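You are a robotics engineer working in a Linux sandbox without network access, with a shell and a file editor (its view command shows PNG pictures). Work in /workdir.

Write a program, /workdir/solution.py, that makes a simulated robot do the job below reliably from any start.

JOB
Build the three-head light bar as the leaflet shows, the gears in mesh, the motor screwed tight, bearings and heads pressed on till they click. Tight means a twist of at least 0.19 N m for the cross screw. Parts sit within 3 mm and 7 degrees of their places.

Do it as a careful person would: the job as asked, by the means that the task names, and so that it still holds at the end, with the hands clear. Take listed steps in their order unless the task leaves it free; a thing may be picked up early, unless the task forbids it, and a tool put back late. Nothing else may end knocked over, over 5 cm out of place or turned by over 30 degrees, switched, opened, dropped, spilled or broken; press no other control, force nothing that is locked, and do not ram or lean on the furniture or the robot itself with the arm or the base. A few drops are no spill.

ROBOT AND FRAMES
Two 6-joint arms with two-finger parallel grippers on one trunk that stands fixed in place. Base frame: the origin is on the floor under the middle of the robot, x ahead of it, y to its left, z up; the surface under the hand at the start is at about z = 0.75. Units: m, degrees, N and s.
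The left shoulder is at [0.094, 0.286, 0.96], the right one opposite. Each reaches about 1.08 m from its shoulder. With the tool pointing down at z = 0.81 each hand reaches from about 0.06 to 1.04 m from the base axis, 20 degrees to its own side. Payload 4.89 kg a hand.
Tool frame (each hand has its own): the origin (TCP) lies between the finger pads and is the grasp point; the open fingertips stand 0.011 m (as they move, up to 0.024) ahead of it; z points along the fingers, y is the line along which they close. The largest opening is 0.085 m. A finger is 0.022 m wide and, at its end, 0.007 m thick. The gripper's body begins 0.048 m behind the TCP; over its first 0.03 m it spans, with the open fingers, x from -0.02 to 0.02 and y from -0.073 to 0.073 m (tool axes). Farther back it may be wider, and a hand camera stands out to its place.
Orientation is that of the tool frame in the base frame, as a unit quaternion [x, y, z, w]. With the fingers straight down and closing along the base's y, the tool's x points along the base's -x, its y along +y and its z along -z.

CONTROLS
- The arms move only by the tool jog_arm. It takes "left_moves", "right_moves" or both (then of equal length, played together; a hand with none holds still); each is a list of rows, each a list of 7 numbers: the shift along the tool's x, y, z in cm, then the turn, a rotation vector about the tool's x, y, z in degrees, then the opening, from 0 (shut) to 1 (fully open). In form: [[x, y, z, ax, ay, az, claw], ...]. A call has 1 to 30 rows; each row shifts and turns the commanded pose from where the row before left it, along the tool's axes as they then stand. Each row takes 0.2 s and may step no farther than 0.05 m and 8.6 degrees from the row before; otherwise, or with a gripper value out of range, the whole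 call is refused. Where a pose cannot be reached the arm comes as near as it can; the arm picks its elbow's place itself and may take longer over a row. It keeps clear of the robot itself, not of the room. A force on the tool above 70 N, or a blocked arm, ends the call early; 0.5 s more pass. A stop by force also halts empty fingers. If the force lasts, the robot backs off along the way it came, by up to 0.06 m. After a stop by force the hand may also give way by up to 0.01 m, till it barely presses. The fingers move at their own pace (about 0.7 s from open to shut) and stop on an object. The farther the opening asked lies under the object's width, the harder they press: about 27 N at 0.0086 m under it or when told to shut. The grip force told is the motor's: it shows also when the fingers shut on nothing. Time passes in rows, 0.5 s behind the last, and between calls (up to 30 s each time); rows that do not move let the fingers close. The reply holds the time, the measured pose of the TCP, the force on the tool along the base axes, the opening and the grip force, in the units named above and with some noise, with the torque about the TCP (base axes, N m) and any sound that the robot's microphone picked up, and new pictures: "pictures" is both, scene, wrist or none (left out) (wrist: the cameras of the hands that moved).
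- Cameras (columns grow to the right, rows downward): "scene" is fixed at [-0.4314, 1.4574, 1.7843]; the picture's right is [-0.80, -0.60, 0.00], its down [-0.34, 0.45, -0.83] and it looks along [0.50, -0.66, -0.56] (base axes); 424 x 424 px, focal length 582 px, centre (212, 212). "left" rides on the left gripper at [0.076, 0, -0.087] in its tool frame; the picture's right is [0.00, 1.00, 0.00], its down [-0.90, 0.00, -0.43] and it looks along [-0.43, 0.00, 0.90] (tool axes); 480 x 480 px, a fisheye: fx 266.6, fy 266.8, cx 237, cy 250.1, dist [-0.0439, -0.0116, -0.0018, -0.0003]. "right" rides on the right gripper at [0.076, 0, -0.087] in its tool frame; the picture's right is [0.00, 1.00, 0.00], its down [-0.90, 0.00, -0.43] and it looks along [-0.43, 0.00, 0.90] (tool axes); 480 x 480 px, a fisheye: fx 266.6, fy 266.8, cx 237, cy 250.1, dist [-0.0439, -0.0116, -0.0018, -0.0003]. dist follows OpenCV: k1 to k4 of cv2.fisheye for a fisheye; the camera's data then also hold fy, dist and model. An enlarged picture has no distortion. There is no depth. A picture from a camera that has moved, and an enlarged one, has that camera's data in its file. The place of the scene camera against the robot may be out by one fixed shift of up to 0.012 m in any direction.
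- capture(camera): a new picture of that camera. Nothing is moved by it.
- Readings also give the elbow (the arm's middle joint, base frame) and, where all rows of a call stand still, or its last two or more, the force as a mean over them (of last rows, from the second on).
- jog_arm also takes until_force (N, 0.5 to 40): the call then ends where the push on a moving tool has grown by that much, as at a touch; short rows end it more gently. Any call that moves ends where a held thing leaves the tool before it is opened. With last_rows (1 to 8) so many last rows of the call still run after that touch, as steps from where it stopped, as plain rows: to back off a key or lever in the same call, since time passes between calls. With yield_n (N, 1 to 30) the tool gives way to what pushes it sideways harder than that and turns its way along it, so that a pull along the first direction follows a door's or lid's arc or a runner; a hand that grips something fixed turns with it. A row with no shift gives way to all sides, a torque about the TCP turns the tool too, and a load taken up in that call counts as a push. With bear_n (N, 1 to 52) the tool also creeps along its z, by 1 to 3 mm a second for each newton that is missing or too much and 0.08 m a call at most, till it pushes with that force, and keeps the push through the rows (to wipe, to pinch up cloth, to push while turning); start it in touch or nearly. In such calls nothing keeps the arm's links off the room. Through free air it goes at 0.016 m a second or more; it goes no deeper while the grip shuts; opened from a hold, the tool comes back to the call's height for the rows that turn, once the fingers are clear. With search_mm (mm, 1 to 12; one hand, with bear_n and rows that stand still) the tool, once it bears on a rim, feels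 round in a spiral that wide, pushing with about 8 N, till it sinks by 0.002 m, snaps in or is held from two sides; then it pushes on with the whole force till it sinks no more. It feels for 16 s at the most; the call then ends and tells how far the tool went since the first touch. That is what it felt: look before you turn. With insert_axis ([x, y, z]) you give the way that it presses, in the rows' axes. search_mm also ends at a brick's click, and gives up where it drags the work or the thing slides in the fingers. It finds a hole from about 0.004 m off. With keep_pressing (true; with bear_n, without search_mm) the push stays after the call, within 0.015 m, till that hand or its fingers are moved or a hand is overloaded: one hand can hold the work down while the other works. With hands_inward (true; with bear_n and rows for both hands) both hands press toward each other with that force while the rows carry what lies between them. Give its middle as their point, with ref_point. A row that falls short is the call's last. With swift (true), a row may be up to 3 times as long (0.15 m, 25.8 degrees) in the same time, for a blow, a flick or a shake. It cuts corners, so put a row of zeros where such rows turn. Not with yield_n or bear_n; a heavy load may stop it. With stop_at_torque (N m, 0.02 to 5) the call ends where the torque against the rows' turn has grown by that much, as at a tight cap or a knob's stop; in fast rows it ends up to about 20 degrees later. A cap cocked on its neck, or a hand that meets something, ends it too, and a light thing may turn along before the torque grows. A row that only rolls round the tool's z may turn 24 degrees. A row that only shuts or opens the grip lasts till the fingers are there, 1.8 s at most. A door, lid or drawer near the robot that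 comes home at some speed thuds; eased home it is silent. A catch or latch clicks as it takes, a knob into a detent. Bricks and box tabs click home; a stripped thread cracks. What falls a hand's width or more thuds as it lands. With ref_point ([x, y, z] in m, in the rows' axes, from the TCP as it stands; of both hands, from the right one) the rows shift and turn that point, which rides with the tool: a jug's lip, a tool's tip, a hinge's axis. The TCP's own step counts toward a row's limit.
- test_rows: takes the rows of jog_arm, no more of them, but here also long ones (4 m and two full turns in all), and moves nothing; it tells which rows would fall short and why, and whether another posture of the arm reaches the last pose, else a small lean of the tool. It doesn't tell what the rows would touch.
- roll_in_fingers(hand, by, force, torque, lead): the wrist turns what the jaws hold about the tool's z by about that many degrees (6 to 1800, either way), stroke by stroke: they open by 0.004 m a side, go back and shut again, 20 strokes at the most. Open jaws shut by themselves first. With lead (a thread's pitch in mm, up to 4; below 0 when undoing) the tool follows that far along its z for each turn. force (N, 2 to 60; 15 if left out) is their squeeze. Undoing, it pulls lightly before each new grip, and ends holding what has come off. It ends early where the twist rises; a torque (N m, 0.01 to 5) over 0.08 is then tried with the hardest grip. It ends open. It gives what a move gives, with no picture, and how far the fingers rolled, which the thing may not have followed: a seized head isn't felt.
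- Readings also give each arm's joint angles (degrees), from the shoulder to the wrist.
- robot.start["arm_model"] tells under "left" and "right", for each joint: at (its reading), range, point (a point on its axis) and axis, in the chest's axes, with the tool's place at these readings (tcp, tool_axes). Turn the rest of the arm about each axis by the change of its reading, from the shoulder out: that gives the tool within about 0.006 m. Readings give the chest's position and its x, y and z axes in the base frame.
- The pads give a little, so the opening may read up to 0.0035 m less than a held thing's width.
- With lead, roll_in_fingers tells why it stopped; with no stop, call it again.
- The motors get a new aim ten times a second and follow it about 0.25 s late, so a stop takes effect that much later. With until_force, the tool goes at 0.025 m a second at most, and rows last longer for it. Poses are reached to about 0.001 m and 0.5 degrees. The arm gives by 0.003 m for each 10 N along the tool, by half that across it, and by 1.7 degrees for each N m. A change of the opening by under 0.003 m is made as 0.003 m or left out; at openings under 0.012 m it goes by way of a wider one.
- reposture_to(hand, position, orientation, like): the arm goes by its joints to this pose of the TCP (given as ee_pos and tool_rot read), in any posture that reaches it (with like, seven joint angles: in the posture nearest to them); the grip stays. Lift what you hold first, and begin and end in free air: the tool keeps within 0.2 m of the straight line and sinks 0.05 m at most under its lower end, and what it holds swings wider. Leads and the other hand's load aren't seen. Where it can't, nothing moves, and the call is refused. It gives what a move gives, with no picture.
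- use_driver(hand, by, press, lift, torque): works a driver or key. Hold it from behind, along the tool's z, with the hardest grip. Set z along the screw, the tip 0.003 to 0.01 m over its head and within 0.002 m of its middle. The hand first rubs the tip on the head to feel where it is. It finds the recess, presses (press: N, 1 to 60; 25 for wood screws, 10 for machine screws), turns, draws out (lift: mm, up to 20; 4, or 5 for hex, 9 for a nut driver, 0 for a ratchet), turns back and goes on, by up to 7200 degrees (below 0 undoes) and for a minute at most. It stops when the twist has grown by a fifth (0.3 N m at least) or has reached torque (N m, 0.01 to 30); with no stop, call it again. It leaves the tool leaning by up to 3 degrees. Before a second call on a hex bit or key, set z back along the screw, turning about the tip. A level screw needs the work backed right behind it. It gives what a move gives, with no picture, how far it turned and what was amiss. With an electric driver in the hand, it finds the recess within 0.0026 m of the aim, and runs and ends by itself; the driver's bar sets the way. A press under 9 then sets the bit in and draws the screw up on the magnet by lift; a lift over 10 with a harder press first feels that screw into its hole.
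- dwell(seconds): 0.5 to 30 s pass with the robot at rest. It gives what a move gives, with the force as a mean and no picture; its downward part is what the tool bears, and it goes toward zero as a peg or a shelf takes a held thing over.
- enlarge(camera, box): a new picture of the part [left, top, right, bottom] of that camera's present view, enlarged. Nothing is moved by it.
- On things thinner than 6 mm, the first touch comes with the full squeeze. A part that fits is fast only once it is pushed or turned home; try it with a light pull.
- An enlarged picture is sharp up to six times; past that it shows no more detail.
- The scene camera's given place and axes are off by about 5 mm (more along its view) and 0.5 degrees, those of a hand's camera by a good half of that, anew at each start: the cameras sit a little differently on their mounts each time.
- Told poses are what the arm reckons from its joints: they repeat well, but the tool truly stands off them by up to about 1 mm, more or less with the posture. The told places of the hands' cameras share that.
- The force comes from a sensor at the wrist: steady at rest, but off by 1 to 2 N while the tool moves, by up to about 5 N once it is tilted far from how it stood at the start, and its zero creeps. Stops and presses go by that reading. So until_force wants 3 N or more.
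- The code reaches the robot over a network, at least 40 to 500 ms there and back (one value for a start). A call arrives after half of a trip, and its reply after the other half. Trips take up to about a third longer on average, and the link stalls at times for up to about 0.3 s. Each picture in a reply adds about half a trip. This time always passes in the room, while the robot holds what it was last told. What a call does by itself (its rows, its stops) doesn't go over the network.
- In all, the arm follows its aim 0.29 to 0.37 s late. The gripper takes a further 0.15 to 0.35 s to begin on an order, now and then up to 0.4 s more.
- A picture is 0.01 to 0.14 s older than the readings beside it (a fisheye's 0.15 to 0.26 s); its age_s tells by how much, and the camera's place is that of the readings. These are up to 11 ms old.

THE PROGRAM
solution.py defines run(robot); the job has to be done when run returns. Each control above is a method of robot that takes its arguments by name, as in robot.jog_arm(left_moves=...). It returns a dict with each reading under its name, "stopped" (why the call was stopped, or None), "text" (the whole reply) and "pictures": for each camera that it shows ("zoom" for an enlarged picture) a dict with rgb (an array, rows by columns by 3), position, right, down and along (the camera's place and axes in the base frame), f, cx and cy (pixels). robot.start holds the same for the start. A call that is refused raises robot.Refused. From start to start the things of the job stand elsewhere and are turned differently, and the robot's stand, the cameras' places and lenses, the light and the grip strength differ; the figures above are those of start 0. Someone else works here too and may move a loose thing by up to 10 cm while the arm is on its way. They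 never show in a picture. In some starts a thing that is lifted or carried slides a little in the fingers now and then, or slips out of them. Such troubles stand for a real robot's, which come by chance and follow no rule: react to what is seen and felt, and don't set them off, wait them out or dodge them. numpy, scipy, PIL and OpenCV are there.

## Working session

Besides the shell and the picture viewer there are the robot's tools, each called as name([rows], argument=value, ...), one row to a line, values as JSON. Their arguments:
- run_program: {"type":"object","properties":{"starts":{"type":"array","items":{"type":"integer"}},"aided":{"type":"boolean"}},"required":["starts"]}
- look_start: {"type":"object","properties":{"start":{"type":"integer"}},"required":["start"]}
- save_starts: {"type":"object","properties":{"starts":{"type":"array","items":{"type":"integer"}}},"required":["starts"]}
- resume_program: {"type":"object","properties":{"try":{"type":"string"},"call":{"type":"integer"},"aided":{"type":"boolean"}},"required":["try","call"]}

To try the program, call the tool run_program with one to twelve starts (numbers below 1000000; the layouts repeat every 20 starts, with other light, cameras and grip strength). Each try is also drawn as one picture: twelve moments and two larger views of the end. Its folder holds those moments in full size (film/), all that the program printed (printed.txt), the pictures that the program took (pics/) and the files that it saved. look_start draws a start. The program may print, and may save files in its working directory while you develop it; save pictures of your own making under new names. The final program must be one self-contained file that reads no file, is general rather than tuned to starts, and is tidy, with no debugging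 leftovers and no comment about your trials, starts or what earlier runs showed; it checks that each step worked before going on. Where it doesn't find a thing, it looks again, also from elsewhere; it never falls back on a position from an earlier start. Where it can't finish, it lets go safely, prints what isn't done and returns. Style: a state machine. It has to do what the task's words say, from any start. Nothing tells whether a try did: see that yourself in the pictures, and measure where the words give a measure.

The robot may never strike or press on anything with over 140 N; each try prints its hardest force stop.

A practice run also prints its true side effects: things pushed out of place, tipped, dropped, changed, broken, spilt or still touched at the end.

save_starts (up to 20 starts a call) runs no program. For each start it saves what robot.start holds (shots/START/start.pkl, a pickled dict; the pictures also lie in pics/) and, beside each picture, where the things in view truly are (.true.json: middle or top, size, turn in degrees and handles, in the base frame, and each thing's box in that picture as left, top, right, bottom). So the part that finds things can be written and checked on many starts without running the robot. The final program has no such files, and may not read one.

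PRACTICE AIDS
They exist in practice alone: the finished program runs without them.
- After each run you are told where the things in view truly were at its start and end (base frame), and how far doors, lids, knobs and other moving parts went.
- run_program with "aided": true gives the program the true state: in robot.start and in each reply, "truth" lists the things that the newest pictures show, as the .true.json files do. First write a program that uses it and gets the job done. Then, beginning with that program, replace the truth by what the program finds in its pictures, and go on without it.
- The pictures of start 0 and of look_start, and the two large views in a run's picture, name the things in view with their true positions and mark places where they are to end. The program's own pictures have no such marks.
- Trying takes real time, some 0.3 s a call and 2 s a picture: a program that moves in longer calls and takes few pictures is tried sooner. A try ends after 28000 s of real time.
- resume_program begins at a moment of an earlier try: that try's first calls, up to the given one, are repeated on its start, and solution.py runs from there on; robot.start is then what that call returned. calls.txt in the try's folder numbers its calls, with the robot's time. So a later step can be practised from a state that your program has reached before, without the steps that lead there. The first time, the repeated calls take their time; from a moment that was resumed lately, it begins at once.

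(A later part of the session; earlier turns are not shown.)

```bash
cd /workdir && cat src/30_fit.py
```

```text
# ---------------------------------------------------------------------------------------------
# Fitting a shape to the edges in pictures
# ---------------------------------------------------------------------------------------------

@dataclass
class Edges:
    points: np.ndarray      # on the shape, in its own frame
    pixels: np.ndarray
    normals: np.ndarray     # outward, in the picture
    cues: np.ndarray


def loop_edges(view, frame, loop, spacing):
    """Evenly spaced points round a closed loop, with their pixels and outward normals."""
    flat = np.clip(view.project(carry(frame, loop)), -4000, 4000)
    steps = np.roll(flat, -1, 0) - flat
    sizes = np.linalg.norm(steps, axis=1) + 1e-9
    ends = np.cumsum(sizes)
    count = int(np.clip(ends[-1] / spacing, 12, 1500))
    along = (np.arange(count) + 0.5) * ends[-1] / count
    side = np.searchsorted(ends, along)
    share = 1 - (ends[side] - along) / sizes[side]
    points = loop[side] + (np.roll(loop, -1, 0) - loop)[side] * share[:, None]
    sense = np.sign(np.sum(flat[:, 0] * steps[:, 1] - flat[:, 1] * steps[:, 0]))
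    normals = sense * steps[side][:, ::-1] * (1, -1) / sizes[side, None]
    return points, view.project(carry(frame, points)), normals


def expected_edges(view, shape, frame, spacing=4.0):
    """The edges of a shape that should show in a view."""
    solids = shape.at(frame)
    blank = np.zeros_like(view.hidden)
    hidden = cv2.dilate(view.hidden, np.ones((7, 7), np.uint8))
    hidden[:4] = hidden[-4:] = hidden[:, :4] = hidden[:, -4:] = 1
    loops = []
    if shape.outline is not None:
        body = view.fill(blank.copy(), solids)
        for own, placed in zip(shape.solids, solids):
            order = cv2.convexHull(view.project(placed).astype(np.float32), returnPoints=False)
            loops.append((Mark(own[order[:, 0]], shape.outline), body))
    eye = carry(inverse(frame), view.eye)
    covers = {}
    for mark in shape.marks:
        level = mark.loop[0, 2]
        if eye[2] - level > 0.2 * length(eye - mark.loop.mean(0)):
            if level not in covers:
                covers[level] = view.fill(blank.copy(), [carry(frame, np.maximum(own, (-1, -1, level)))
                                                         for own in shape.solids if own[:, 2].max() > level + 2.5 * MM])
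            loops.append((mark, covers[level]))
    found = [(np.zeros((0, 3)), np.zeros((0, 2)), np.zeros((0, 2)), np.zeros((0, 3)))]
    for mark, cover in loops:
        points, pixels, normals = loop_edges(view, frame, mark.loop, spacing)
        free = ((sample(hidden, pixels, cv2.INTER_NEAREST, 1) == 0)
                & (sample(cover, pixels + 2 * normals, cv2.INTER_NEAREST) == 0))
        if mark.side:
            free &= mark.side * (unit(points - mark.loop.mean(0)) * unit(eye - points)).sum(1) > 0.12
        found.append((points[free], pixels[free], normals[free], np.tile(mark.cue, (free.sum(), 1))))
    return Edges(*map(np.vstack, zip(*found)))


def contrast(step, cues):
    """How strongly colour steps (edge, place, channel) answer to their edges' cues."""
    wanted = np.einsum("epc,ec->ep", step, cues)
    return np.where(cues.any(1)[:, None], wanted, np.linalg.norm(step, axis=2))


def find_edges(image, edges, reach):
    """For each expected edge: how far out the picture's edge lies (pixels), and how strong it is."""
    reach = int(np.ceil(reach))
    offsets = np.arange(-reach - 2, reach + 3)
    profile = sample(image, edges.pixels[:, None] + edges.normals[:, None] * offsets[None, :, None])
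    strength = contrast(profile[:, :-2] - profile[:, 2:], edges.cues)
    before, here, after = strength[:, :-2], strength[:, 1:-1], strength[:, 2:]
    offsets = offsets[2:-2]
    peaks = np.where((here >= before) & (here > after), np.maximum(here, 0), 0)
    best = np.arange(len(here)), (np.sqrt(peaks) * np.exp(-0.7 * (offsets / reach) ** 2)).argmax(1)
    bend = np.minimum(before[best] - 2 * here[best] + after[best], -1e-6)
    return offsets[best[1]] + np.clip((before[best] - after[best]) / (2 * bend), -0.5, 0.5), peaks[best]


def slide(view, shape, frame, ranges):
    """Slides a shape both ways along two vectors to where the picture agrees best.
    Returns (score, frame)."""
    edges = expected_edges(view, shape, frame, spacing=7.0)
    if len(edges.points) < 12:
        return 0.0, frame
    spans = np.linalg.norm(ranges, axis=1) * view.pixels_per_metre(carry(frame, edges.points.mean(0)))
    stride = max(spans.max() / 22, 1.5)
    image = view.smooth(0.5 * stride)
    shares = np.meshgrid(*(np.linspace(-1, 1, 2 * int(np.ceil(span / stride)) + 1) for span in spans))
    moves = np.stack(shares, -1).reshape(-1, 2) @ ranges
    some = slice(None, None, 1 + len(edges.points) // 250)
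    pixels = view.project(carry(frame, edges.points[some])[:, None] + moves)
    across = stride * edges.normals[some, None]
    step = sample(image, pixels - across) - sample(image, pixels + across)
    inside = np.abs(pixels - view.size / 2).max(2) < view.size / 2 - stride - 1
    scores = (np.clip(contrast(step, edges.cues[some]) / 40, 0, 1) * inside).mean(0)
    return float(scores.max()), shifted(frame, moves[scores.argmax()])


@dataclass
class Fit:
    frame: np.ndarray
    match: float            # share of the expected edges that the pictures show, in the worst direction
    step: np.ndarray        # the fitted numbers


def fit_edges(views, shape, arrange, spread, reaches):
    """Robust least squares. arrange(step) gives the shape's frame and those of the cameras;
    spread says how far each number of the step is expected to stray from zero."""
    images = [view.smooth(1.0) for view in views]
    spread = np.asarray(spread, float)
    step = np.zeros(len(spread))

    def place(trial):
        frame, cameras = arrange(trial)
        for view, camera in zip(views, cameras):
            view.frame = camera
        return frame

    def observe(reach):
        frame, seen = place(step), []
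        for view, image in zip(views, images):
            edges = expected_edges(view, shape, frame)
            if len(edges.points):
                span = max(reach * view.pixels_per_metre(carry(frame, edges.points.mean(0))), 2.0)
                seen.append((view, edges, span, *find_edges(image, edges, span)))
        return seen

    def misses(trial, seen):
        frame = place(trial)
        return np.concatenate([((view.project(carry(frame, e.points)) - e.pixels) * e.normals).sum(1) - offset
                               for view, e, _, offset, _ in seen])

    for reach in reaches:
        seen = observe(reach)
        if not seen:
            return Fit(place(step), 0.0, step)
        trust = np.concatenate([np.clip((strength - 4) / 25, 0, 1) for *_, strength in seen])
        spans = np.concatenate([np.full(len(offset), span) for _, _, span, offset, _ in seen])
        miss = misses(step, seen)
        slopes = np.array([(misses(step + 1e-5 * axis, seen) - miss) / 1e-5 for axis in np.eye(len(step))]).T
        change = np.zeros(len(step))
        for width in (1.0, 0.5, 0.3, 0.25, 0.25):
            weight = 0.15 * trust / (1 + ((miss + slopes @ change) / (width * spans)) ** 2) ** 2
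            normal = slopes.T @ (weight[:, None] * slopes) + np.diag(spread ** -2.0)
            change = -np.linalg.solve(normal, slopes.T @ (weight * miss) + step / spread ** 2)
        step = step + change
    shown, expected = np.zeros((2, 2)), np.eye(2)
    for _, edges, span, offset, strength in observe(0.6 * MM):
        hits = edges.normals[(np.abs(offset) < max(1.3, span / 2)) & (strength > 7)]
        shown, expected = shown + hits.T @ hits, expected + edges.normals.T @ edges.normals
    return Fit(place(step), float(np.linalg.eigvals(np.linalg.solve(expected, shown)).real.min()), step)


def fit_pose(views, shape, frame, shift_mm, turn_deg, reach=2 * MM, pivot=None):
    """Refines a shape's frame; shift_mm and turn_deg say how far off it may be along each axis."""
    pivot = shape.middle if pivot is None else pivot
    cameras = [view.frame for view in views]
    spread = np.r_[np.multiply(shift_mm, MM), np.radians(turn_deg)]
    reaches = [*np.geomspace(reach, 0.5 * MM, 4), 0.4 * MM]
    return fit_edges(views, shape, lambda step: (nudged(frame, step, pivot), cameras), spread, reaches)
```

```bash
cd /workdir && cat src/40_survey.py
```

```text
# ---------------------------------------------------------------------------------------------
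# Finding the things on the bench
# ---------------------------------------------------------------------------------------------

CELL = 2 * MM
PART, WOOD, PLASTIC = range(3)


@dataclass(eq=False)
class Kind:
    name: str
    shape: Shape
    count: int
    period: float           # the turn in degrees after which it looks the same; 0 if it is round
    stuff: int
    level: float            # height of the face that shows most from above, mm
    colour: tuple           # of that face: lightness, redness and blueness against the bench


chassis = Kind("chassis", CHASSIS, 1, 180, PART, 30, (0.15, 0.33, 0.13))
spindle = Kind("spindle", SPINDLE, 3, 360 / 22, PART, 20, (-1.05, 0.28, 0.12))
long_rack = Kind("spindle rack", LONG_RACK, 1, 180, WOOD, 16, (-0.1, 0.68, -0.34))
stand = Kind("driver stand", STAND, 1, 180, WOOD, 70, (0.0, 0.68, -0.32))
motor = Kind("motor", MOTOR, 1, 180, PART, 24, (0.06, 0.3, 0.12))
block = Kind("end block", BLOCK, 2, 180, PART, 36, (-0.65, 0.3, 0.13))
head = Kind("head", HEAD, 3, 0, PART, 39, (0.2, 0.24, 0.15))
idler = Kind("idler", IDLER, 2, 20, PART, 8, (0.27, 0.36, -0.1))
bearing = Kind("bearing", BEARING, 3, 0, PART, 12, (-0.3, 0.57, 0.07))
sleeve = Kind("sleeve", SLEEVE, 2, 0, PART, 24, (0.18, 0.32, 0.08))
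screw = Kind("screw", SCREW, 2, 0, PART, 17, (0.04, 0.24, 0.08))
short_rack = Kind("screw rack", SHORT_RACK, 1, 180, WOOD, 16, (-0.1, 0.63, -0.32))
driver = Kind("driver", HANDLE, 1, 0, PLASTIC, 150, (-0.6, -0.05, 0.85))
SOUGHT = (spindle, long_rack, stand, motor, block, head, idler, bearing, sleeve, screw, short_rack)
RACK_LIFT = 6 * MM      # a spindle stands that much higher in its rack


@dataclass(eq=False)
class Thing:
    kind: Kind
    frame: np.ndarray

    def __post_init__(self):
        self.shape = self.kind.shape

    @property
    def solids(self):
        return self.shape.at(self.frame)

    @property
    def middle(self):
        return carry(self.frame, self.shape.middle)

    @property
    def top(self):
        return carry(self.frame, self.shape.corners)[:, 2].max()


def is_green(rgb):
    red, green, blue = np.moveaxis(rgb, 2, 0)
    return (green > 1.22 * red) & (green > 1.03 * blue) & (green > 45)


def colours(view):
    """Lightness, redness and blueness of each pixel, as logarithms against the bench near it."""
    rgb = view.smooth(0.7) + 4
    bench = is_green(rgb) & (view.hidden == 0)
    if bench.sum() < 100:
        return np.zeros_like(rgb)
    rgb = np.log(rgb / np.median(rgb[bench], axis=0))
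    weight = bench.astype(np.float32)
    rgb -= cv2.GaussianBlur(rgb * weight[..., None], (0, 0), 25) / (cv2.GaussianBlur(weight, (0, 0), 25)[..., None] + 0.02)
    return rgb @ np.float32([[0, 1, 0], [1, -1, -1], [0, 0, 1]])


def ramp(values, zero, one):
    return np.clip((values - zero) / (one - zero), 0, 1)


def level_grid(low, high, step):
    xs, ys = np.meshgrid(np.arange(low[0], high[0], step), np.arange(low[1], high[1], step), indexing="ij")
    return np.dstack([xs, ys, np.full(xs.shape, BENCH_Z)])


def bench_extent(views):
    """The corners of the largest green patch at the bench's height."""
    grid = level_grid((0, -1.2), (1.4, 1.2), 4 * MM)
    green = np.maximum.reduce([sample(np.uint8(is_green(view.smooth(1.0) + 1)), view.project(grid), cv2.INTER_NEAREST)
                               for view in views])
    labels, _ = ndimage.label(cv2.morphologyEx(green, cv2.MORPH_OPEN, np.ones((5, 5))))
    patch = grid[labels == 1 + np.bincount(labels.ravel())[1:].argmax(), :2]
    return patch.min(0), patch.max(0)


def footprint(shape, yaw):
    """Weights for the inside of a shape seen from above, and for a band round it."""
    fine, half = 4, int(shape.radius / CELL) + 6
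    size = (2 * half + 1) * fine
    mask = np.zeros((size, size), np.uint8)
    for corners in shape.at(pose(yaw=yaw)):
        cv2.fillConvexPoly(mask, cv2.convexHull(np.int32(corners[:, 1::-1] / CELL * fine + size / 2)), 1)
    gap = cv2.distanceTransform(1 - mask, cv2.DIST_L2, 3) * CELL / fine
    parts = [cv2.resize(np.float32(part), None, fx=1 / fine, fy=1 / fine, interpolation=cv2.INTER_AREA)
             for part in (mask, (gap > 1.5 * MM) & (gap < 8 * MM))]
    return [part / part.sum() for part in parts]


class Survey:
    """Wide views of the bench, merged into maps at any height. What is explained is left out."""

    def __init__(self, views, low, high):
        self.views = views
        self.grid = level_grid(low - 0.02, high + 0.02, CELL)
        self.layers = []
        inner = self.grid[16:-16, 16:-16]
        rim = np.vstack([inner[0], inner[:, -1], inner[-1, ::-1], inner[::-1, 0]])
        for view in views:
            colour = colours(view)
            _, red, blue = np.moveaxis(colour, 2, 0)
            wood, plastic = ramp(red, 0.42, 0.55) * ramp(blue, -0.1, -0.2), ramp(blue, 0.3, 0.5)
            part = ramp(red, 0.07, 0.2) * (1 - cv2.dilate(wood + plastic, np.ones((3, 3))))
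            on_bench = cv2.fillPoly(np.zeros_like(view.hidden), [np.int32(view.project(rim))], 1)
            self.layers.append((np.dstack([part, wood, plastic]), colour, on_bench))

    def explain(self, thing):
        self.views = [view.without(thing.solids) for view in self.views]
        return thing

    def nearest_views(self, frame):
        return sorted(self.views, key=lambda view: apart(view.frame, frame))[:3]

    def merged(self, level, stuff):
        """Maps of how much each cell looks like that stuff, of its colour and of how well it is seen.
        A view counts little where wood hides a part or a part hides wood."""
        total = np.zeros(self.grid.shape[:2] + (5,), np.float32)
        for view, (stuffs, colour, on_bench) in zip(self.views, self.layers):
            under = (view.eye[:2] - self.grid[0, 0, :2]) / CELL
            near = tuple(slice(max(0, int(at - 125)), int(at + 125)) for at in under)
            points = self.grid[near] + level * UP
            pixels = view.project(points)
            free = on_bench * (1 - cv2.dilate(view.hidden, np.ones((7, 7), np.uint8)))
            shares = sample(stuffs, pixels)
            other = (shares.max(2) - shares[..., stuff]) * (stuff != PLASTIC)
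            weight = (sample(free, pixels, cv2.INTER_NEAREST) * (1.1 - other)
                      * np.exp(-((points - view.eye)[..., :2] ** 2).sum(2) / 0.12 ** 2))
            values = np.dstack([shares[..., stuff], sample(colour, pixels), np.ones(weight.shape)])
            total[near] += weight[..., None] * values
        mean = total / (total[..., 4:] + 0.005)
        return mean[..., 0], mean[..., 1:4], mean[..., 4]

    def candidates(self, kind):
        """The frames at which outline and colour fit an upright thing of that kind, the best first."""
        share, colour, seen = self.merged(kind.level * MM, kind.stuff)
        best, yaws = np.zeros_like(share), np.zeros_like(share)
        for yaw in np.arange(0, 180, np.degrees(5 * MM / kind.shape.radius)) if kind.period == 180 else [0]:
            inside, band = footprint(kind.shape, yaw)
            score = cv2.filter2D(share - 0.5 * seen, -1, inside - band, borderType=cv2.BORDER_CONSTANT)
            yaws[score > best] = yaw
            best = np.maximum(best, score)
        found = []
        for cell in zip(*np.nonzero((best > 0.3) & (best == ndimage.maximum_filter(best, 9)))):
            inside, _ = footprint(kind.shape, yaws[cell])
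            cells = (np.indices(inside.shape).transpose(1, 2, 0) - len(inside) // 2 + cell)[..., ::-1]
            tint = np.tensordot(inside, sample(colour, cells), 2) / ((inside * sample(seen, cells)).sum() + 0.01)
            score = best[cell] - 0.1 * length((tint - kind.colour) / (0.2, 0.1, 0.07))
            if score > (0.3 if kind.stuff == WOOD else 0.42):
                found.append((score, pose(self.grid[cell], yaws[cell])))
        frames = []
        for _, frame in sorted(found, key=lambda entry: -entry[0]):
            if all(apart(frame, other) > min(kind.shape.radius, 0.025) for other in frames):
                frames.append(frame)
        return frames

    def find(self, kind, count):
        frames = [fit_pose(self.nearest_views(frame), kind.shape, frame, (1.5, 1.5, 0.01),
                           (0.01, 0.01, 3 if kind.period == 180 else 0.01), reach=3 * MM).frame
                  for frame in (self.candidates(kind)[:count] if count > 0 else [])]
        return [self.explain(Thing(kind, frame)) for frame in frames]

    def find_chassis(self, shape):
        """The chassis' frame or None. The marks on the plate tell which end is which."""
        for frame in self.candidates(chassis)[:1]:
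            views = self.nearest_views(frame)
            plate, fittings = Shape(shape.solids, marks=shape.marks[:1]), Shape(shape.solids, marks=shape.marks[1:])
            frame = slide(views[0], plate, frame, 0.025 * LEVEL)[1]
            frame = fit_pose(views, plate, frame, (5, 5, 0.01), (0.01, 0.01, 2), reach=5 * MM).frame
            return max((frame, frame @ pose(yaw=180)),
                       key=lambda way: sum(slide(view, fittings, way, 4 * MM * LEVEL)[0] for view in views))
        return None

    def share_at(self, kind, frame):
        cell = np.round((frame[:2, 3] - self.grid[0, 0, :2]) / CELL).astype(int)
        return self.merged(kind.level * MM, kind.stuff)[0][tuple(cell)]

    def clutter(self):
        """Points on all that is still unexplained, patch by patch. A large patch is taken to rise
        away from the robot as the leaflet does, and a blue one to be as high as a bin."""
        part, wood, plastic = (self.merged(8 * MM, stuff)[0] for stuff in (PART, WOOD, PLASTIC))
        blue = cv2.morphologyEx(np.uint8(plastic > 0.5), cv2.MORPH_OPEN, np.ones((25, 25)))
        blue = cv2.dilate(blue, np.ones((15, 15)))
        taken = cv2.morphologyEx(np.uint8(part + wood + plastic > 0.6), cv2.MORPH_OPEN, np.ones((3, 3))) | blue
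        labels, count = ndimage.label(taken)
        patches = []
        for patch in (labels == label for label in range(1, count + 1)):
            height = np.full(patch.shape, min(np.sqrt(patch.sum()) * CELL, 0.045))
            if patch.sum() * CELL ** 2 > 0.01:
                height = np.minimum(0.16 * blue + 1.9 * CELL * np.cumsum(patch, axis=0) + 0.015, 0.29)
                patch[::2] = patch[:, ::2] = False
            patches.append(self.grid[patch] + height[patch, None] * UP)
        return patches


class Bench:
    """What is known of the things on the bench. The work is the chassis with all that is built on."""

    def __init__(self, views):
        self.low, self.high = bench_extent(views)
        self.work = None
        self.built = []
        self.loose = []
        self.clutter = []

    def all(self, kind):
        return [thing for thing in self.loose if thing.kind is kind]

    def recognise(self, views):
        survey = Survey(views, self.low, self.high)
        frame = survey.find_chassis(self.work.shape if self.work else CHASSIS)
        if frame is None:
            raise Trouble("the chassis is not in sight")
        if self.built:
            frame = min((frame, frame @ pose(yaw=180)), key=lambda way: differ(way, self.work.frame))
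        if self.work is None:
            self.work = Thing(chassis, frame)
        elif differ(frame, self.work.frame) > 5 * MM:
            self.work.frame = frame
        survey.explain(self.work)
        self.loose = []
        for kind in SOUGHT:
            self.loose += survey.find(kind, kind.count - self.built.count(kind))
            if kind is stand and self.all(stand) and survey.share_at(driver, self.loose[-1].frame) > 0.3:
                self.loose.append(survey.explain(Thing(driver, self.loose[-1].frame)))
        for rack, thing in itertools.product(self.all(long_rack), self.all(spindle)):
            if (np.abs(carry(inverse(rack.frame), thing.middle)) < LONG_RACK.corners.max(0))[:2].all():
                thing.frame = shifted(thing.frame, RACK_LIFT * UP)
        self.clutter = survey.clutter()

    def obstacles(self, but=None):
        things = [thing for thing in (self.work, *self.loose) if thing and thing is not but]
        return np.vstack([np.zeros((0, 3)), *self.clutter, *(carry(thing.frame, thing.shape.points) for thing in things)])

    def strays(self, view, near):
        """Unexplained patches that a wide view shows near a frame."""
        survey = Survey([view], self.low, self.high)
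        for thing in (self.work, *self.loose):
            survey.explain(thing)
        known = cKDTree(self.obstacles()[:, :2])
        return [patch for patch in survey.clutter() if length(patch.mean(0)[:2] - near[:2, 3]) < 0.09
                and (known.query(patch[:, :2])[0] > 6 * MM).sum() > 12]

    def build_in(self, thing, place):
        self.built.append(thing.kind)
        self.work.shape = Shape(self.work.shape.solids + thing.shape.at(place), marks=CHASSIS.marks)
```

```bash
cd /workdir && cat src/50_arm.py src/60_plan.py
```

```text
# ---------------------------------------------------------------------------------------------
# One arm with its gripper and camera
# ---------------------------------------------------------------------------------------------

FLIP = np.diag([-1.0, 1.0, -1.0])       # between the tool's axes and the hand frame's
CAMERA_AT = np.array([-0.0764, 0.0, 0.087])
WIDEST = 0.085
CALL_ROWS = 30
LINK_RADIUS = 0.055


@lru_cache(maxsize=None)
def hand_hull(opening_mm):
    """The corners of the hand and the planes round each of its pieces, left open toward the wrist
    so that they also hold the way by which the hand comes."""
    shape = hand_shape(opening_mm * MM)
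    pieces = [np.unique(ConvexHull(solid).equations.round(6), axis=0) for solid in shape.solids]
    return shape.corners, [planes[planes[:, 2] < 0.9] for planes in pieces]


class Arm:
    def __init__(self, robot, side):
        self.robot, self.side = robot, side
        self.clicks = 0
        self.read(robot.start)
        self.aim = self.frame.copy()
        self.opening = min(self.width, WIDEST)
        self.load = None                    # the thing in the fingers
        self.held = np.eye(4)               # its frame in the hand frame
        self.lens = robot.start["pictures"][side]
        self.mount = inverse(self.frame) @ View.told_frame(self.lens)
        self.mount_error = np.eye(4)
        model = robot.start["arm_model"][side]
        points, across = np.array(model["point"]), np.array(model["axis"][1])
        links = np.diff(points[[1, 3, 4]], axis=0)
        self.base = robot.start["chest position"] + points[0]
        self.span = np.linalg.norm(links - np.outer(links @ across, across), axis=1).sum()
        self.side_offset = (points[6] - points[0]) @ across
        self.wrist_link = abs((points[6] - points[5]) @ model["axis"][5])
        self.hand_length = abs((points[5] - model["tcp"]) @ model["axis"][6])

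    def read(self, reply):
        self.frame = pose(reply[self.side + "_ee_pos"])
        self.frame[:3, :3] = Rotation.from_quat(reply[self.side + "_tool_rot"]).as_matrix() @ FLIP
        self.force = np.array(reply.get(self.side + "_mean force", reply[self.side + "_wrist_force"]))
        self.width = reply[self.side + "_grip_width"]
        self.clicks += "snap" in str(reply.get("heard"))
        return reply

    # -- reach and room

    def range_to(self, frame):
        return length(frame[:2, 3] - self.base[:2])

    def bearing_to(self, frame):
        return float(np.degrees(np.arctan2(*(frame[:3, 3] - self.base)[1::-1])))

    def posture(self, frame):
        """The hand's yaw as the joints count it and the line from elbow to wrist; None if out of reach."""
        wrist = carry(frame, self.hand_length * UP) - self.base
        other_base = length(frame[:2, 3] - self.base[:2] * (1, -1))
        if min(self.range_to(frame), length(wrist[:2])) < 0.21 or other_base < 0.33:
            return None
        heading = np.degrees(np.arctan2(wrist[1], wrist[0]) - np.arcsin(self.side_offset / length(wrist[:2])))
        across = pose(yaw=heading)[:3, 1]
        outward = unit(np.cross(across, frame[:3, 2]))
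        corner = wrist - self.wrist_link * outward
        forearm = corner - self.side_offset * across
        roll = np.degrees(np.arctan2(-outward @ frame[:3, 1], outward @ frame[:3, 0]))
        if not 0.165 < length(forearm) < self.span - 0.006 or abs(roll) > 170:
            return None
        rise = np.sqrt(self.span ** 2 - length(forearm) ** 2) / 2
        elbow = forearm / 2 + rise * unit(np.cross(forearm, across))
        yaw = heading + roll + wrap(yaw_of(frame) - heading - roll)
        return yaw, self.base + np.array([elbow, forearm, corner, wrist])

    def turn_to(self, frame):
        """How far the hand has to turn on its way to a frame within reach."""
        here, bearing = self.posture(self.aim), self.bearing_to(self.aim)
        return self.posture(frame)[0] - (here[0] if here else bearing + wrap(yaw_of(self.aim) - bearing))

    def clearance(self, frame, opening, obstacles):
        """The least distance of hand and forearm from the obstacles and the bench; -1 if out of reach."""
        posture = self.posture(frame)
        if posture is None:
            return -1.0
        corners, pieces = hand_hull(round(opening / MM))
        local = carry(inverse(frame), obstacles)
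        local = local[(np.abs(local[:, :2]).max(1) < 0.13) & (local[:, 2] > -0.06)]
        gaps = [(local @ planes[:, :3].T + planes[:, 3]).max(1) for planes in pieces]
        tall = obstacles[obstacles[:, 2] > posture[1][:, 2].min() - 2 * LINK_RADIUS]
        for start, end in zip(posture[1], posture[1][1:]):
            along = np.clip((tall - start) @ (end - start) / length(end - start) ** 2, 0, 1)
            gaps.append(np.linalg.norm(tall - start - np.outer(along, end - start), axis=1) - LINK_RADIUS)
        gaps += [3 * (carry(frame, corners)[:, 2] - BENCH_Z), posture[1][:, 2] - LINK_RADIUS - BENCH_Z]
        return float(np.concatenate(gaps).min())

    # -- moving

    def marks(self, frames, stride):
        """Poses that lead from the present aim through the frames, no farther apart than the stride."""
        marks = [self.aim]
        for end in frames:
            start = marks[-1]
            move = np.r_[end[:3, 3] - start[:3, 3], Rotation.from_matrix(end[:3, :3] @ start[:3, :3].T).as_rotvec()]
            count = int(np.ceil(max(length(move[:3]) / stride, np.degrees(length(move[3:])) / 8.4, 1)))
            marks += [nudged(start, move * k / count) for k in range(1, count + 1)]
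        return marks[1:]

    def jog(self, marks, **options):
        """One call that goes through the marks. Returns why it was stopped, if it was."""
        rows = []
        for start, end in zip([self.aim, *marks], marks):
            step = inverse(start) @ end
            turn = Rotation.from_matrix(step[:3, :3]).as_rotvec(degrees=True)
            rows.append([*(100 * FLIP @ step[:3, 3]).tolist(), *(FLIP @ turn).tolist(), self.opening / WIDEST])
        stopped = self.read(self.robot.jog_arm(**{self.side + "_moves": rows}, **options))["stopped"]
        self.aim = marks[-1]
        if not stopped and not options and differ(self.frame, self.aim) > 0.025:
            stopped = "it fell short"
        if stopped or options:
            self.anchor()
        return stopped

    def anchor(self):
        """Takes the aim from the readings, allowing for how far the arm gives under its load."""
        self.aim = shifted(self.frame, -self.force * (0.15, 0.15, 0.3) * MM * (length(self.force) > 3))

    def follow(self, frames, stride=0.045, rest=0):
        """Moves through the frames in free air, and stays for some rows at the last."""
        marks = self.marks([*frames, *[frames[-1]] * rest], stride)
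        while marks:
            stopped = self.jog(marks[:CALL_ROWS])
            if not stopped:
                marks = marks[CALL_ROWS:]
            elif self.load is None and "held thing" in stopped:      # a part that the fingertips pressed
                marks = self.marks(marks[np.argmin([differ(mark, self.frame) for mark in marks]):], stride)
            else:
                raise Trouble(f"the {self.side} arm stopped: {stopped}")
        if rest >= 2:
            self.anchor()

    def settle(self, frame):
        """Goes to a frame nearby and corrects what the readings say is missing."""
        for _ in range(3):
            self.follow([frame], stride=0.02, rest=3)
            if apart(self.frame, frame) < 0.35 * MM:
                break

    def feel(self, frame, force):
        """Goes slowly toward a frame. Tells whether a touch ended the move."""
        stopped = self.jog(self.marks([frame], max(2 * MM, length(frame[:3, 3] - self.aim[:3, 3]) / 25)),
                           until_force=force)
        if stopped and "as much as was asked" not in stopped:
            raise Trouble(f"the {self.side} arm stopped: {stopped}")
        return bool(stopped)

    def bear(self, force, **options):
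        self.jog([self.aim] * 4, bear_n=force, **options)

    def set_opening(self, opening):
        self.opening = float(min(opening, WIDEST))
        self.follow([self.aim], rest=2)

    # -- looking

    def _view(self, picture):
        camera = View.told_frame(picture)
        camera[:3, 3] = carry(self.frame, CAMERA_AT)
        return View(picture, camera @ self.mount_error).without(hand_shape(self.width).at(self.frame)[:-2])

    def wide_view(self):
        return self._view(self.robot.capture(camera=self.side)["pictures"][self.side])

    def close_view(self, points, margin):
        """An enlarged picture that shows the points with a margin round them."""
        camera = View(self.lens, self.frame @ self.mount @ self.mount_error)
        points = np.atleast_2d(points)
        pixels = camera.project(points)
        extra = margin * camera.pixels_per_metre(points.mean(0))
        low = np.clip(pixels.min(0) - extra, (95, 45), (355, 400))
        high = np.clip(pixels.max(0) + extra, low + 30, (385, 430))
        reply = self.robot.enlarge(camera=self.side, box=[int(round(v)) for v in (*low, *high)])
        return self._view(reply["pictures"]["zoom"])


# ---------------------------------------------------------------------------------------------
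# The leaflet's steps, and how each thing is handled (sizes in mm)
# ---------------------------------------------------------------------------------------------

@dataclass
class Handling:
    width: float            # where it is gripped, across its y axis
    tip_z: float            # of the fingertips over its foot
    hover: tuple            # where it waits, from its place, while both are looked at
    entry: float            # how far over its place it meets what takes it
    proud: float = 0        # how far over its place it is let go
    press: float = 0        # the opening with which the fingertips press it home, if they do
    offset: float = 0       # of the grip along its x axis
    pitch: float = 0        # of the hand, degrees

    def grip(self):
        """The hand's frame in the thing's frame."""
        frame = pose((self.offset * MM, 0, 0), pitch=self.pitch)
        return shifted(frame, (self.tip_z * MM - carry(frame, hand_hull(self.width)[0])[:, 2].min()) * UP)


HANDLING = {
    bearing: Handling(26, 4.5, (0, 0, 20), 4, proud=1.5, press=13),
    spindle: Handling(21, 30, (0, 0, 28), 10),
    idler: Handling(21, 9.5, (0, 0, 64), 22),
    sleeve: Handling(16, 8, (0, 0, 48), 31),
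    motor: Handling(42, 23, (0, 0, 30), 9),
    screw: Handling(11, 9.5, (0, 0, 38), 13.5, proud=6.5),
    head: Handling(46, 19, (0, 0, 36), 10, proud=4.5, press=36),
    block: Handling(20, 19, (0, 14, 42), 27, proud=7, press=12, offset=38, pitch=15),
    driver: Handling(30, 145, (0, 0, 25), 66),
}
SCREW_TURN = 2200       # degrees from the first thread to the head's seat
DRIVER_TIP = 5 * MM     # in the driver's frame


class State(Enum):
    SURVEY = auto()
    CALIBRATE = auto()
    CHOOSE = auto()
    FETCH = auto()
    SET_DOWN = auto()
    ALIGN = auto()
    SEAT = auto()
    PRESS = auto()
    CHECK = auto()
    DRIVE = auto()
    STOW = auto()
    RECOVER = auto()
    FINISH = auto()


@dataclass(eq=False)
class Step:
    text: str
    kind: Kind
    state: State            # what follows once the thing is in the hand
    place: np.ndarray       # of the thing, in the chassis' frame
    yaws: tuple             # of the hand in the chassis' frame that leave room and a good view
    tight: bool = False     # whether a screw is tightened or only run down


def leaflet_steps():
    """The gears' yaws put a tooth against a gap all along the train."""
    def parts(kind, places, yaws=(90, -90)):
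        return [Step(f"{kind.name} {number}", kind, State.ALIGN, pose(np.multiply(place[:3], MM), place[3]), yaws)
                for number, place in enumerate(places, 1)]

    screws = parts(screw, [(x, y, 49.9, 0) for x, y in POSTS])
    drives = [Step(f"{screws[index].text} {'tight' if tight else 'run down'}", driver, State.DRIVE,
                   screws[index].place, (0,), tight) for index, tight in ((0, False), (1, True), (0, True))]
    return [*parts(bearing, [(x, 0, 33, 0) for x in SEATS_X]),
            *parts(spindle, [(x, 0, 35, 0) for x in SEATS_X]),
            *parts(idler, [(x, 0, 45, 10) for x in IDLERS_X], (0, 180)),
            *parts(sleeve, [(x, y, 33, 0) for x, y in POSTS]),
            *parts(motor, [(MOTOR_X, 0, 45, 0)], (0,)),
            *screws, *drives, Step("driver back in its stand", driver, State.STOW, pose(), ()),
            *parts(head, [(x, 0, 95, 0) for x in SEATS_X]),
            *parts(block, [(x, 0, 7, -90 * np.sign(x)) for x in ENDS_X])]


# ---------------------------------------------------------------------------------------------
# Choosing grips, places and ways
# ---------------------------------------------------------------------------------------------

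@dataclass
class Grasp:
    arm: Arm
    thing: Thing
    frame: np.ndarray       # of the hand
    opening: float
    room: float             # the least gap between the open hand and anything
    final: bool             # whether the thing can be built in from this grip


def turns(kind, gripped=False):
    """The turns of a thing that make no difference to its place, or to a grip on it."""
    period = kind.period if kind.period == 180 or (kind.period and not gripped) else 10
    return [pose(yaw=yaw) for yaw in np.arange(0, 359, period)]


def look_pose(frame, thing):
    """The hand drawn back from a grip far enough to see the thing."""
    rise = max(thing.top + 0.055, BENCH_Z + 0.115) - frame[2, 3]
    return frame @ pose(rise * UP)


def best_grasp(bench, arm, thing, frames, final):
    """Of the hand's frames the one with most room; among equals the one least turned and tilted."""
    obstacles = bench.obstacles(but=thing)
    obstacles = obstacles[(np.abs(obstacles - thing.middle).max(1) < 0.2) | (obstacles[:, 2] > BENCH_Z + 0.08)]
    width, choices = HANDLING[thing.kind].width * MM, []
    for frame in frames:
        if arm.posture(frame) and arm.posture(look_pose(frame, thing)) and arm.posture(shifted(frame, 0.1 * UP)):
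            cost = (abs(arm.turn_to(frame)) / 150 + tilt_of(frame) / 20) * MM
            for slack in (6 * MM, 4.5 * MM, 3 * MM):
                room = min(slack, arm.clearance(frame, width + 2 * slack, obstacles))
                choices.append((room - cost, Grasp(arm, thing, frame, width + 2 * slack, room, final)))
                if room == slack:
                    break
    choices = [choice for choice in choices if choice[1].room > 1 * MM]
    return max(choices, key=lambda choice: choice[0], default=(0, None))[1]


def final_grasp(bench, arm, thing):
    grip = HANDLING[thing.kind].grip()
    return best_grasp(bench, arm, thing, [thing.frame @ turn @ grip for turn in turns(thing.kind, True)], True)


def passing_grasp(bench, arm, thing):
    """A grip, leaning if need be, that only serves to put the thing where it is easier to take."""
    handling = HANDLING[thing.kind]
    for tip_z in (handling.tip_z, thing.shape.height / MM - 8):
        grips = [replace(handling, tip_z=tip_z, offset=0, pitch=pitch).grip() for pitch in (0, -15, 15, -25, 25)]
        grasp = best_grasp(bench, arm, thing, [thing.frame @ turn @ grip for turn in turns(thing.kind, True) for grip in grips], False)
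        if grasp:
            return grasp
    return None


def can_build(bench, arm, step):
    """Whether the arm reaches a step's place and some way over it."""
    site = bench.work.frame @ step.place
    over = site[:3, 3] + (HANDLING[step.kind].grip()[2, 3] + 0.075) * UP
    return arm.posture(pose(over, arm.bearing_to(site))) is not None


def placing_pose(bench, arm, step, lift=0.0):
    """The hand's frame that puts the held thing at a step's place, or that much over it."""
    obstacles, choices = bench.obstacles(), []
    for turn in turns(step.kind):
        on_work = shifted(step.place, lift * UP) @ turn @ inverse(arm.held)
        askew = min(abs(wrap(yaw_of(on_work) - yaw)) for yaw in step.yaws)
        frame = bench.work.frame @ on_work
        if arm.posture(frame) and arm.posture(shifted(frame, 0.03 * UP)):
            room = arm.clearance(shifted(frame, 0.012 * UP), arm.width + 0.01, obstacles) if askew < 30 else 0
            choices.append((min(room / MM, 4) - askew / 8 - abs(arm.turn_to(frame)) / 150, frame))
    if not choices:
        raise Trouble("its place is out of reach")
    return max(choices, key=lambda choice: choice[0])[1]


def resting_pose(bench, arm, builder):
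    """The hand's frame that stands the held thing on a free spot which the builder reaches well."""
    obstacles = bench.obstacles()
    spots = level_grid(bench.low + 0.07, bench.high - 0.07, 0.02).reshape(-1, 3)
    free = cKDTree(obstacles[:, :2]).query(spots[:, :2])[0] - arm.load.shape.radius
    off_range = np.abs(np.linalg.norm((spots - builder.base)[:, :2], axis=1) - 0.55) - 0.22
    costs = np.linalg.norm(spots - arm.frame[:3, 3], axis=1) + 10 * np.maximum(0.05 - free, 0) + 10 * np.maximum(off_range, 0)
    for spot in spots[np.argsort(costs)][:200]:
        frames = [pose(spot, yaw) @ inverse(arm.held) for yaw in range(0, 360, 20)]
        frames = [frame for frame in frames if arm.posture(frame) and arm.posture(shifted(frame, 0.1 * UP))]
        for frame in sorted(frames, key=lambda frame: abs(arm.turn_to(frame))):
            if builder.posture(pose(spot + 0.03 * UP)) and arm.clearance(frame, arm.width + 0.012, obstacles) > 6 * MM:
                return frame
    raise Trouble("there is no free spot on the bench")


def route(bench, arm, goal):
    """Frames that lead straight up, across over all that stands on the bench, and straight down."""
    if arm.posture(goal) is None:
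        raise Trouble(f"the {arm.side} arm does not reach")
    start, turn = arm.aim, arm.turn_to(goal)
    obstacles = bench.obstacles()
    obstacles = obstacles[obstacles[:, 2] > BENCH_Z + 0.06]
    floor = BENCH_Z + (0.09 if bench.all(stand) else 0.23)
    leans = [Rotation.from_matrix((pose(yaw=-yaw_of(end)) @ end)[:3, :3]).as_rotvec() for end in (start, goal)]
    innermost = min(0.34, arm.range_to(start), arm.range_to(goal))
    body = hand_hull(round(arm.width / MM))[0]
    if arm.load:
        body = np.vstack([body, carry(arm.held, [(0, 0, 0), *arm.load.shape.corners])])

    def lifted(frame, at_end):
        """The frame raised till it is clear, or None."""
        lowest = carry(frame, body)[:, 2].min()
        needed = floor
        if arm.load and not at_end:
            below = np.linalg.norm((obstacles - (frame @ arm.held)[:3, 3])[:, :2], axis=1) < arm.load.shape.radius + 0.03
            needed = obstacles[below, 2].max(initial=floor - 0.02) + 0.02
        frame = shifted(frame, max(needed - lowest, 0) * UP)
        while arm.posture(frame):
            if at_end or arm.clearance(frame, max(arm.width, arm.opening), obstacles) > 0.025:
                return frame
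            frame = shifted(frame, 0.01 * UP)
        return None

    frames = []
    for share in np.linspace(0, 1, 2 + int(max(apart(start, goal) / 0.04, abs(turn) / 8))):
        spot = start[:3, 3] + share * (goal - start)[:3, 3]
        frame = pose(spot, yaw_of(start) + share * turn) @ nudged(np.eye(4), np.r_[0, 0, 0, leans[0] + share * (leans[1] - leans[0])])
        outward = unit((spot - arm.base) * (1, 1, 0))
        frame = shifted(frame, max(innermost - arm.range_to(frame), 0) * outward)
        tries = (lifted(shifted(frame, aside * outward), share in (0, 1)) for aside in (0, 0.03, -0.03, 0.07, -0.07, -0.12, -0.2))
        frames.append(next((frame for frame in tries if frame is not None), None))
    if any(frame is None for frame in frames):
        raise Trouble(f"the {arm.side} arm finds no way")
    heights = ndimage.maximum_filter1d([frame[2, 3] for frame in frames], 3)
    heights = np.minimum(np.maximum.accumulate(heights), np.maximum.accumulate(heights[::-1])[::-1])
    for frame, height in zip(frames, heights):
        frame[2, 3] = height
    return [frames[0], *frames, frames[-1], goal]
```

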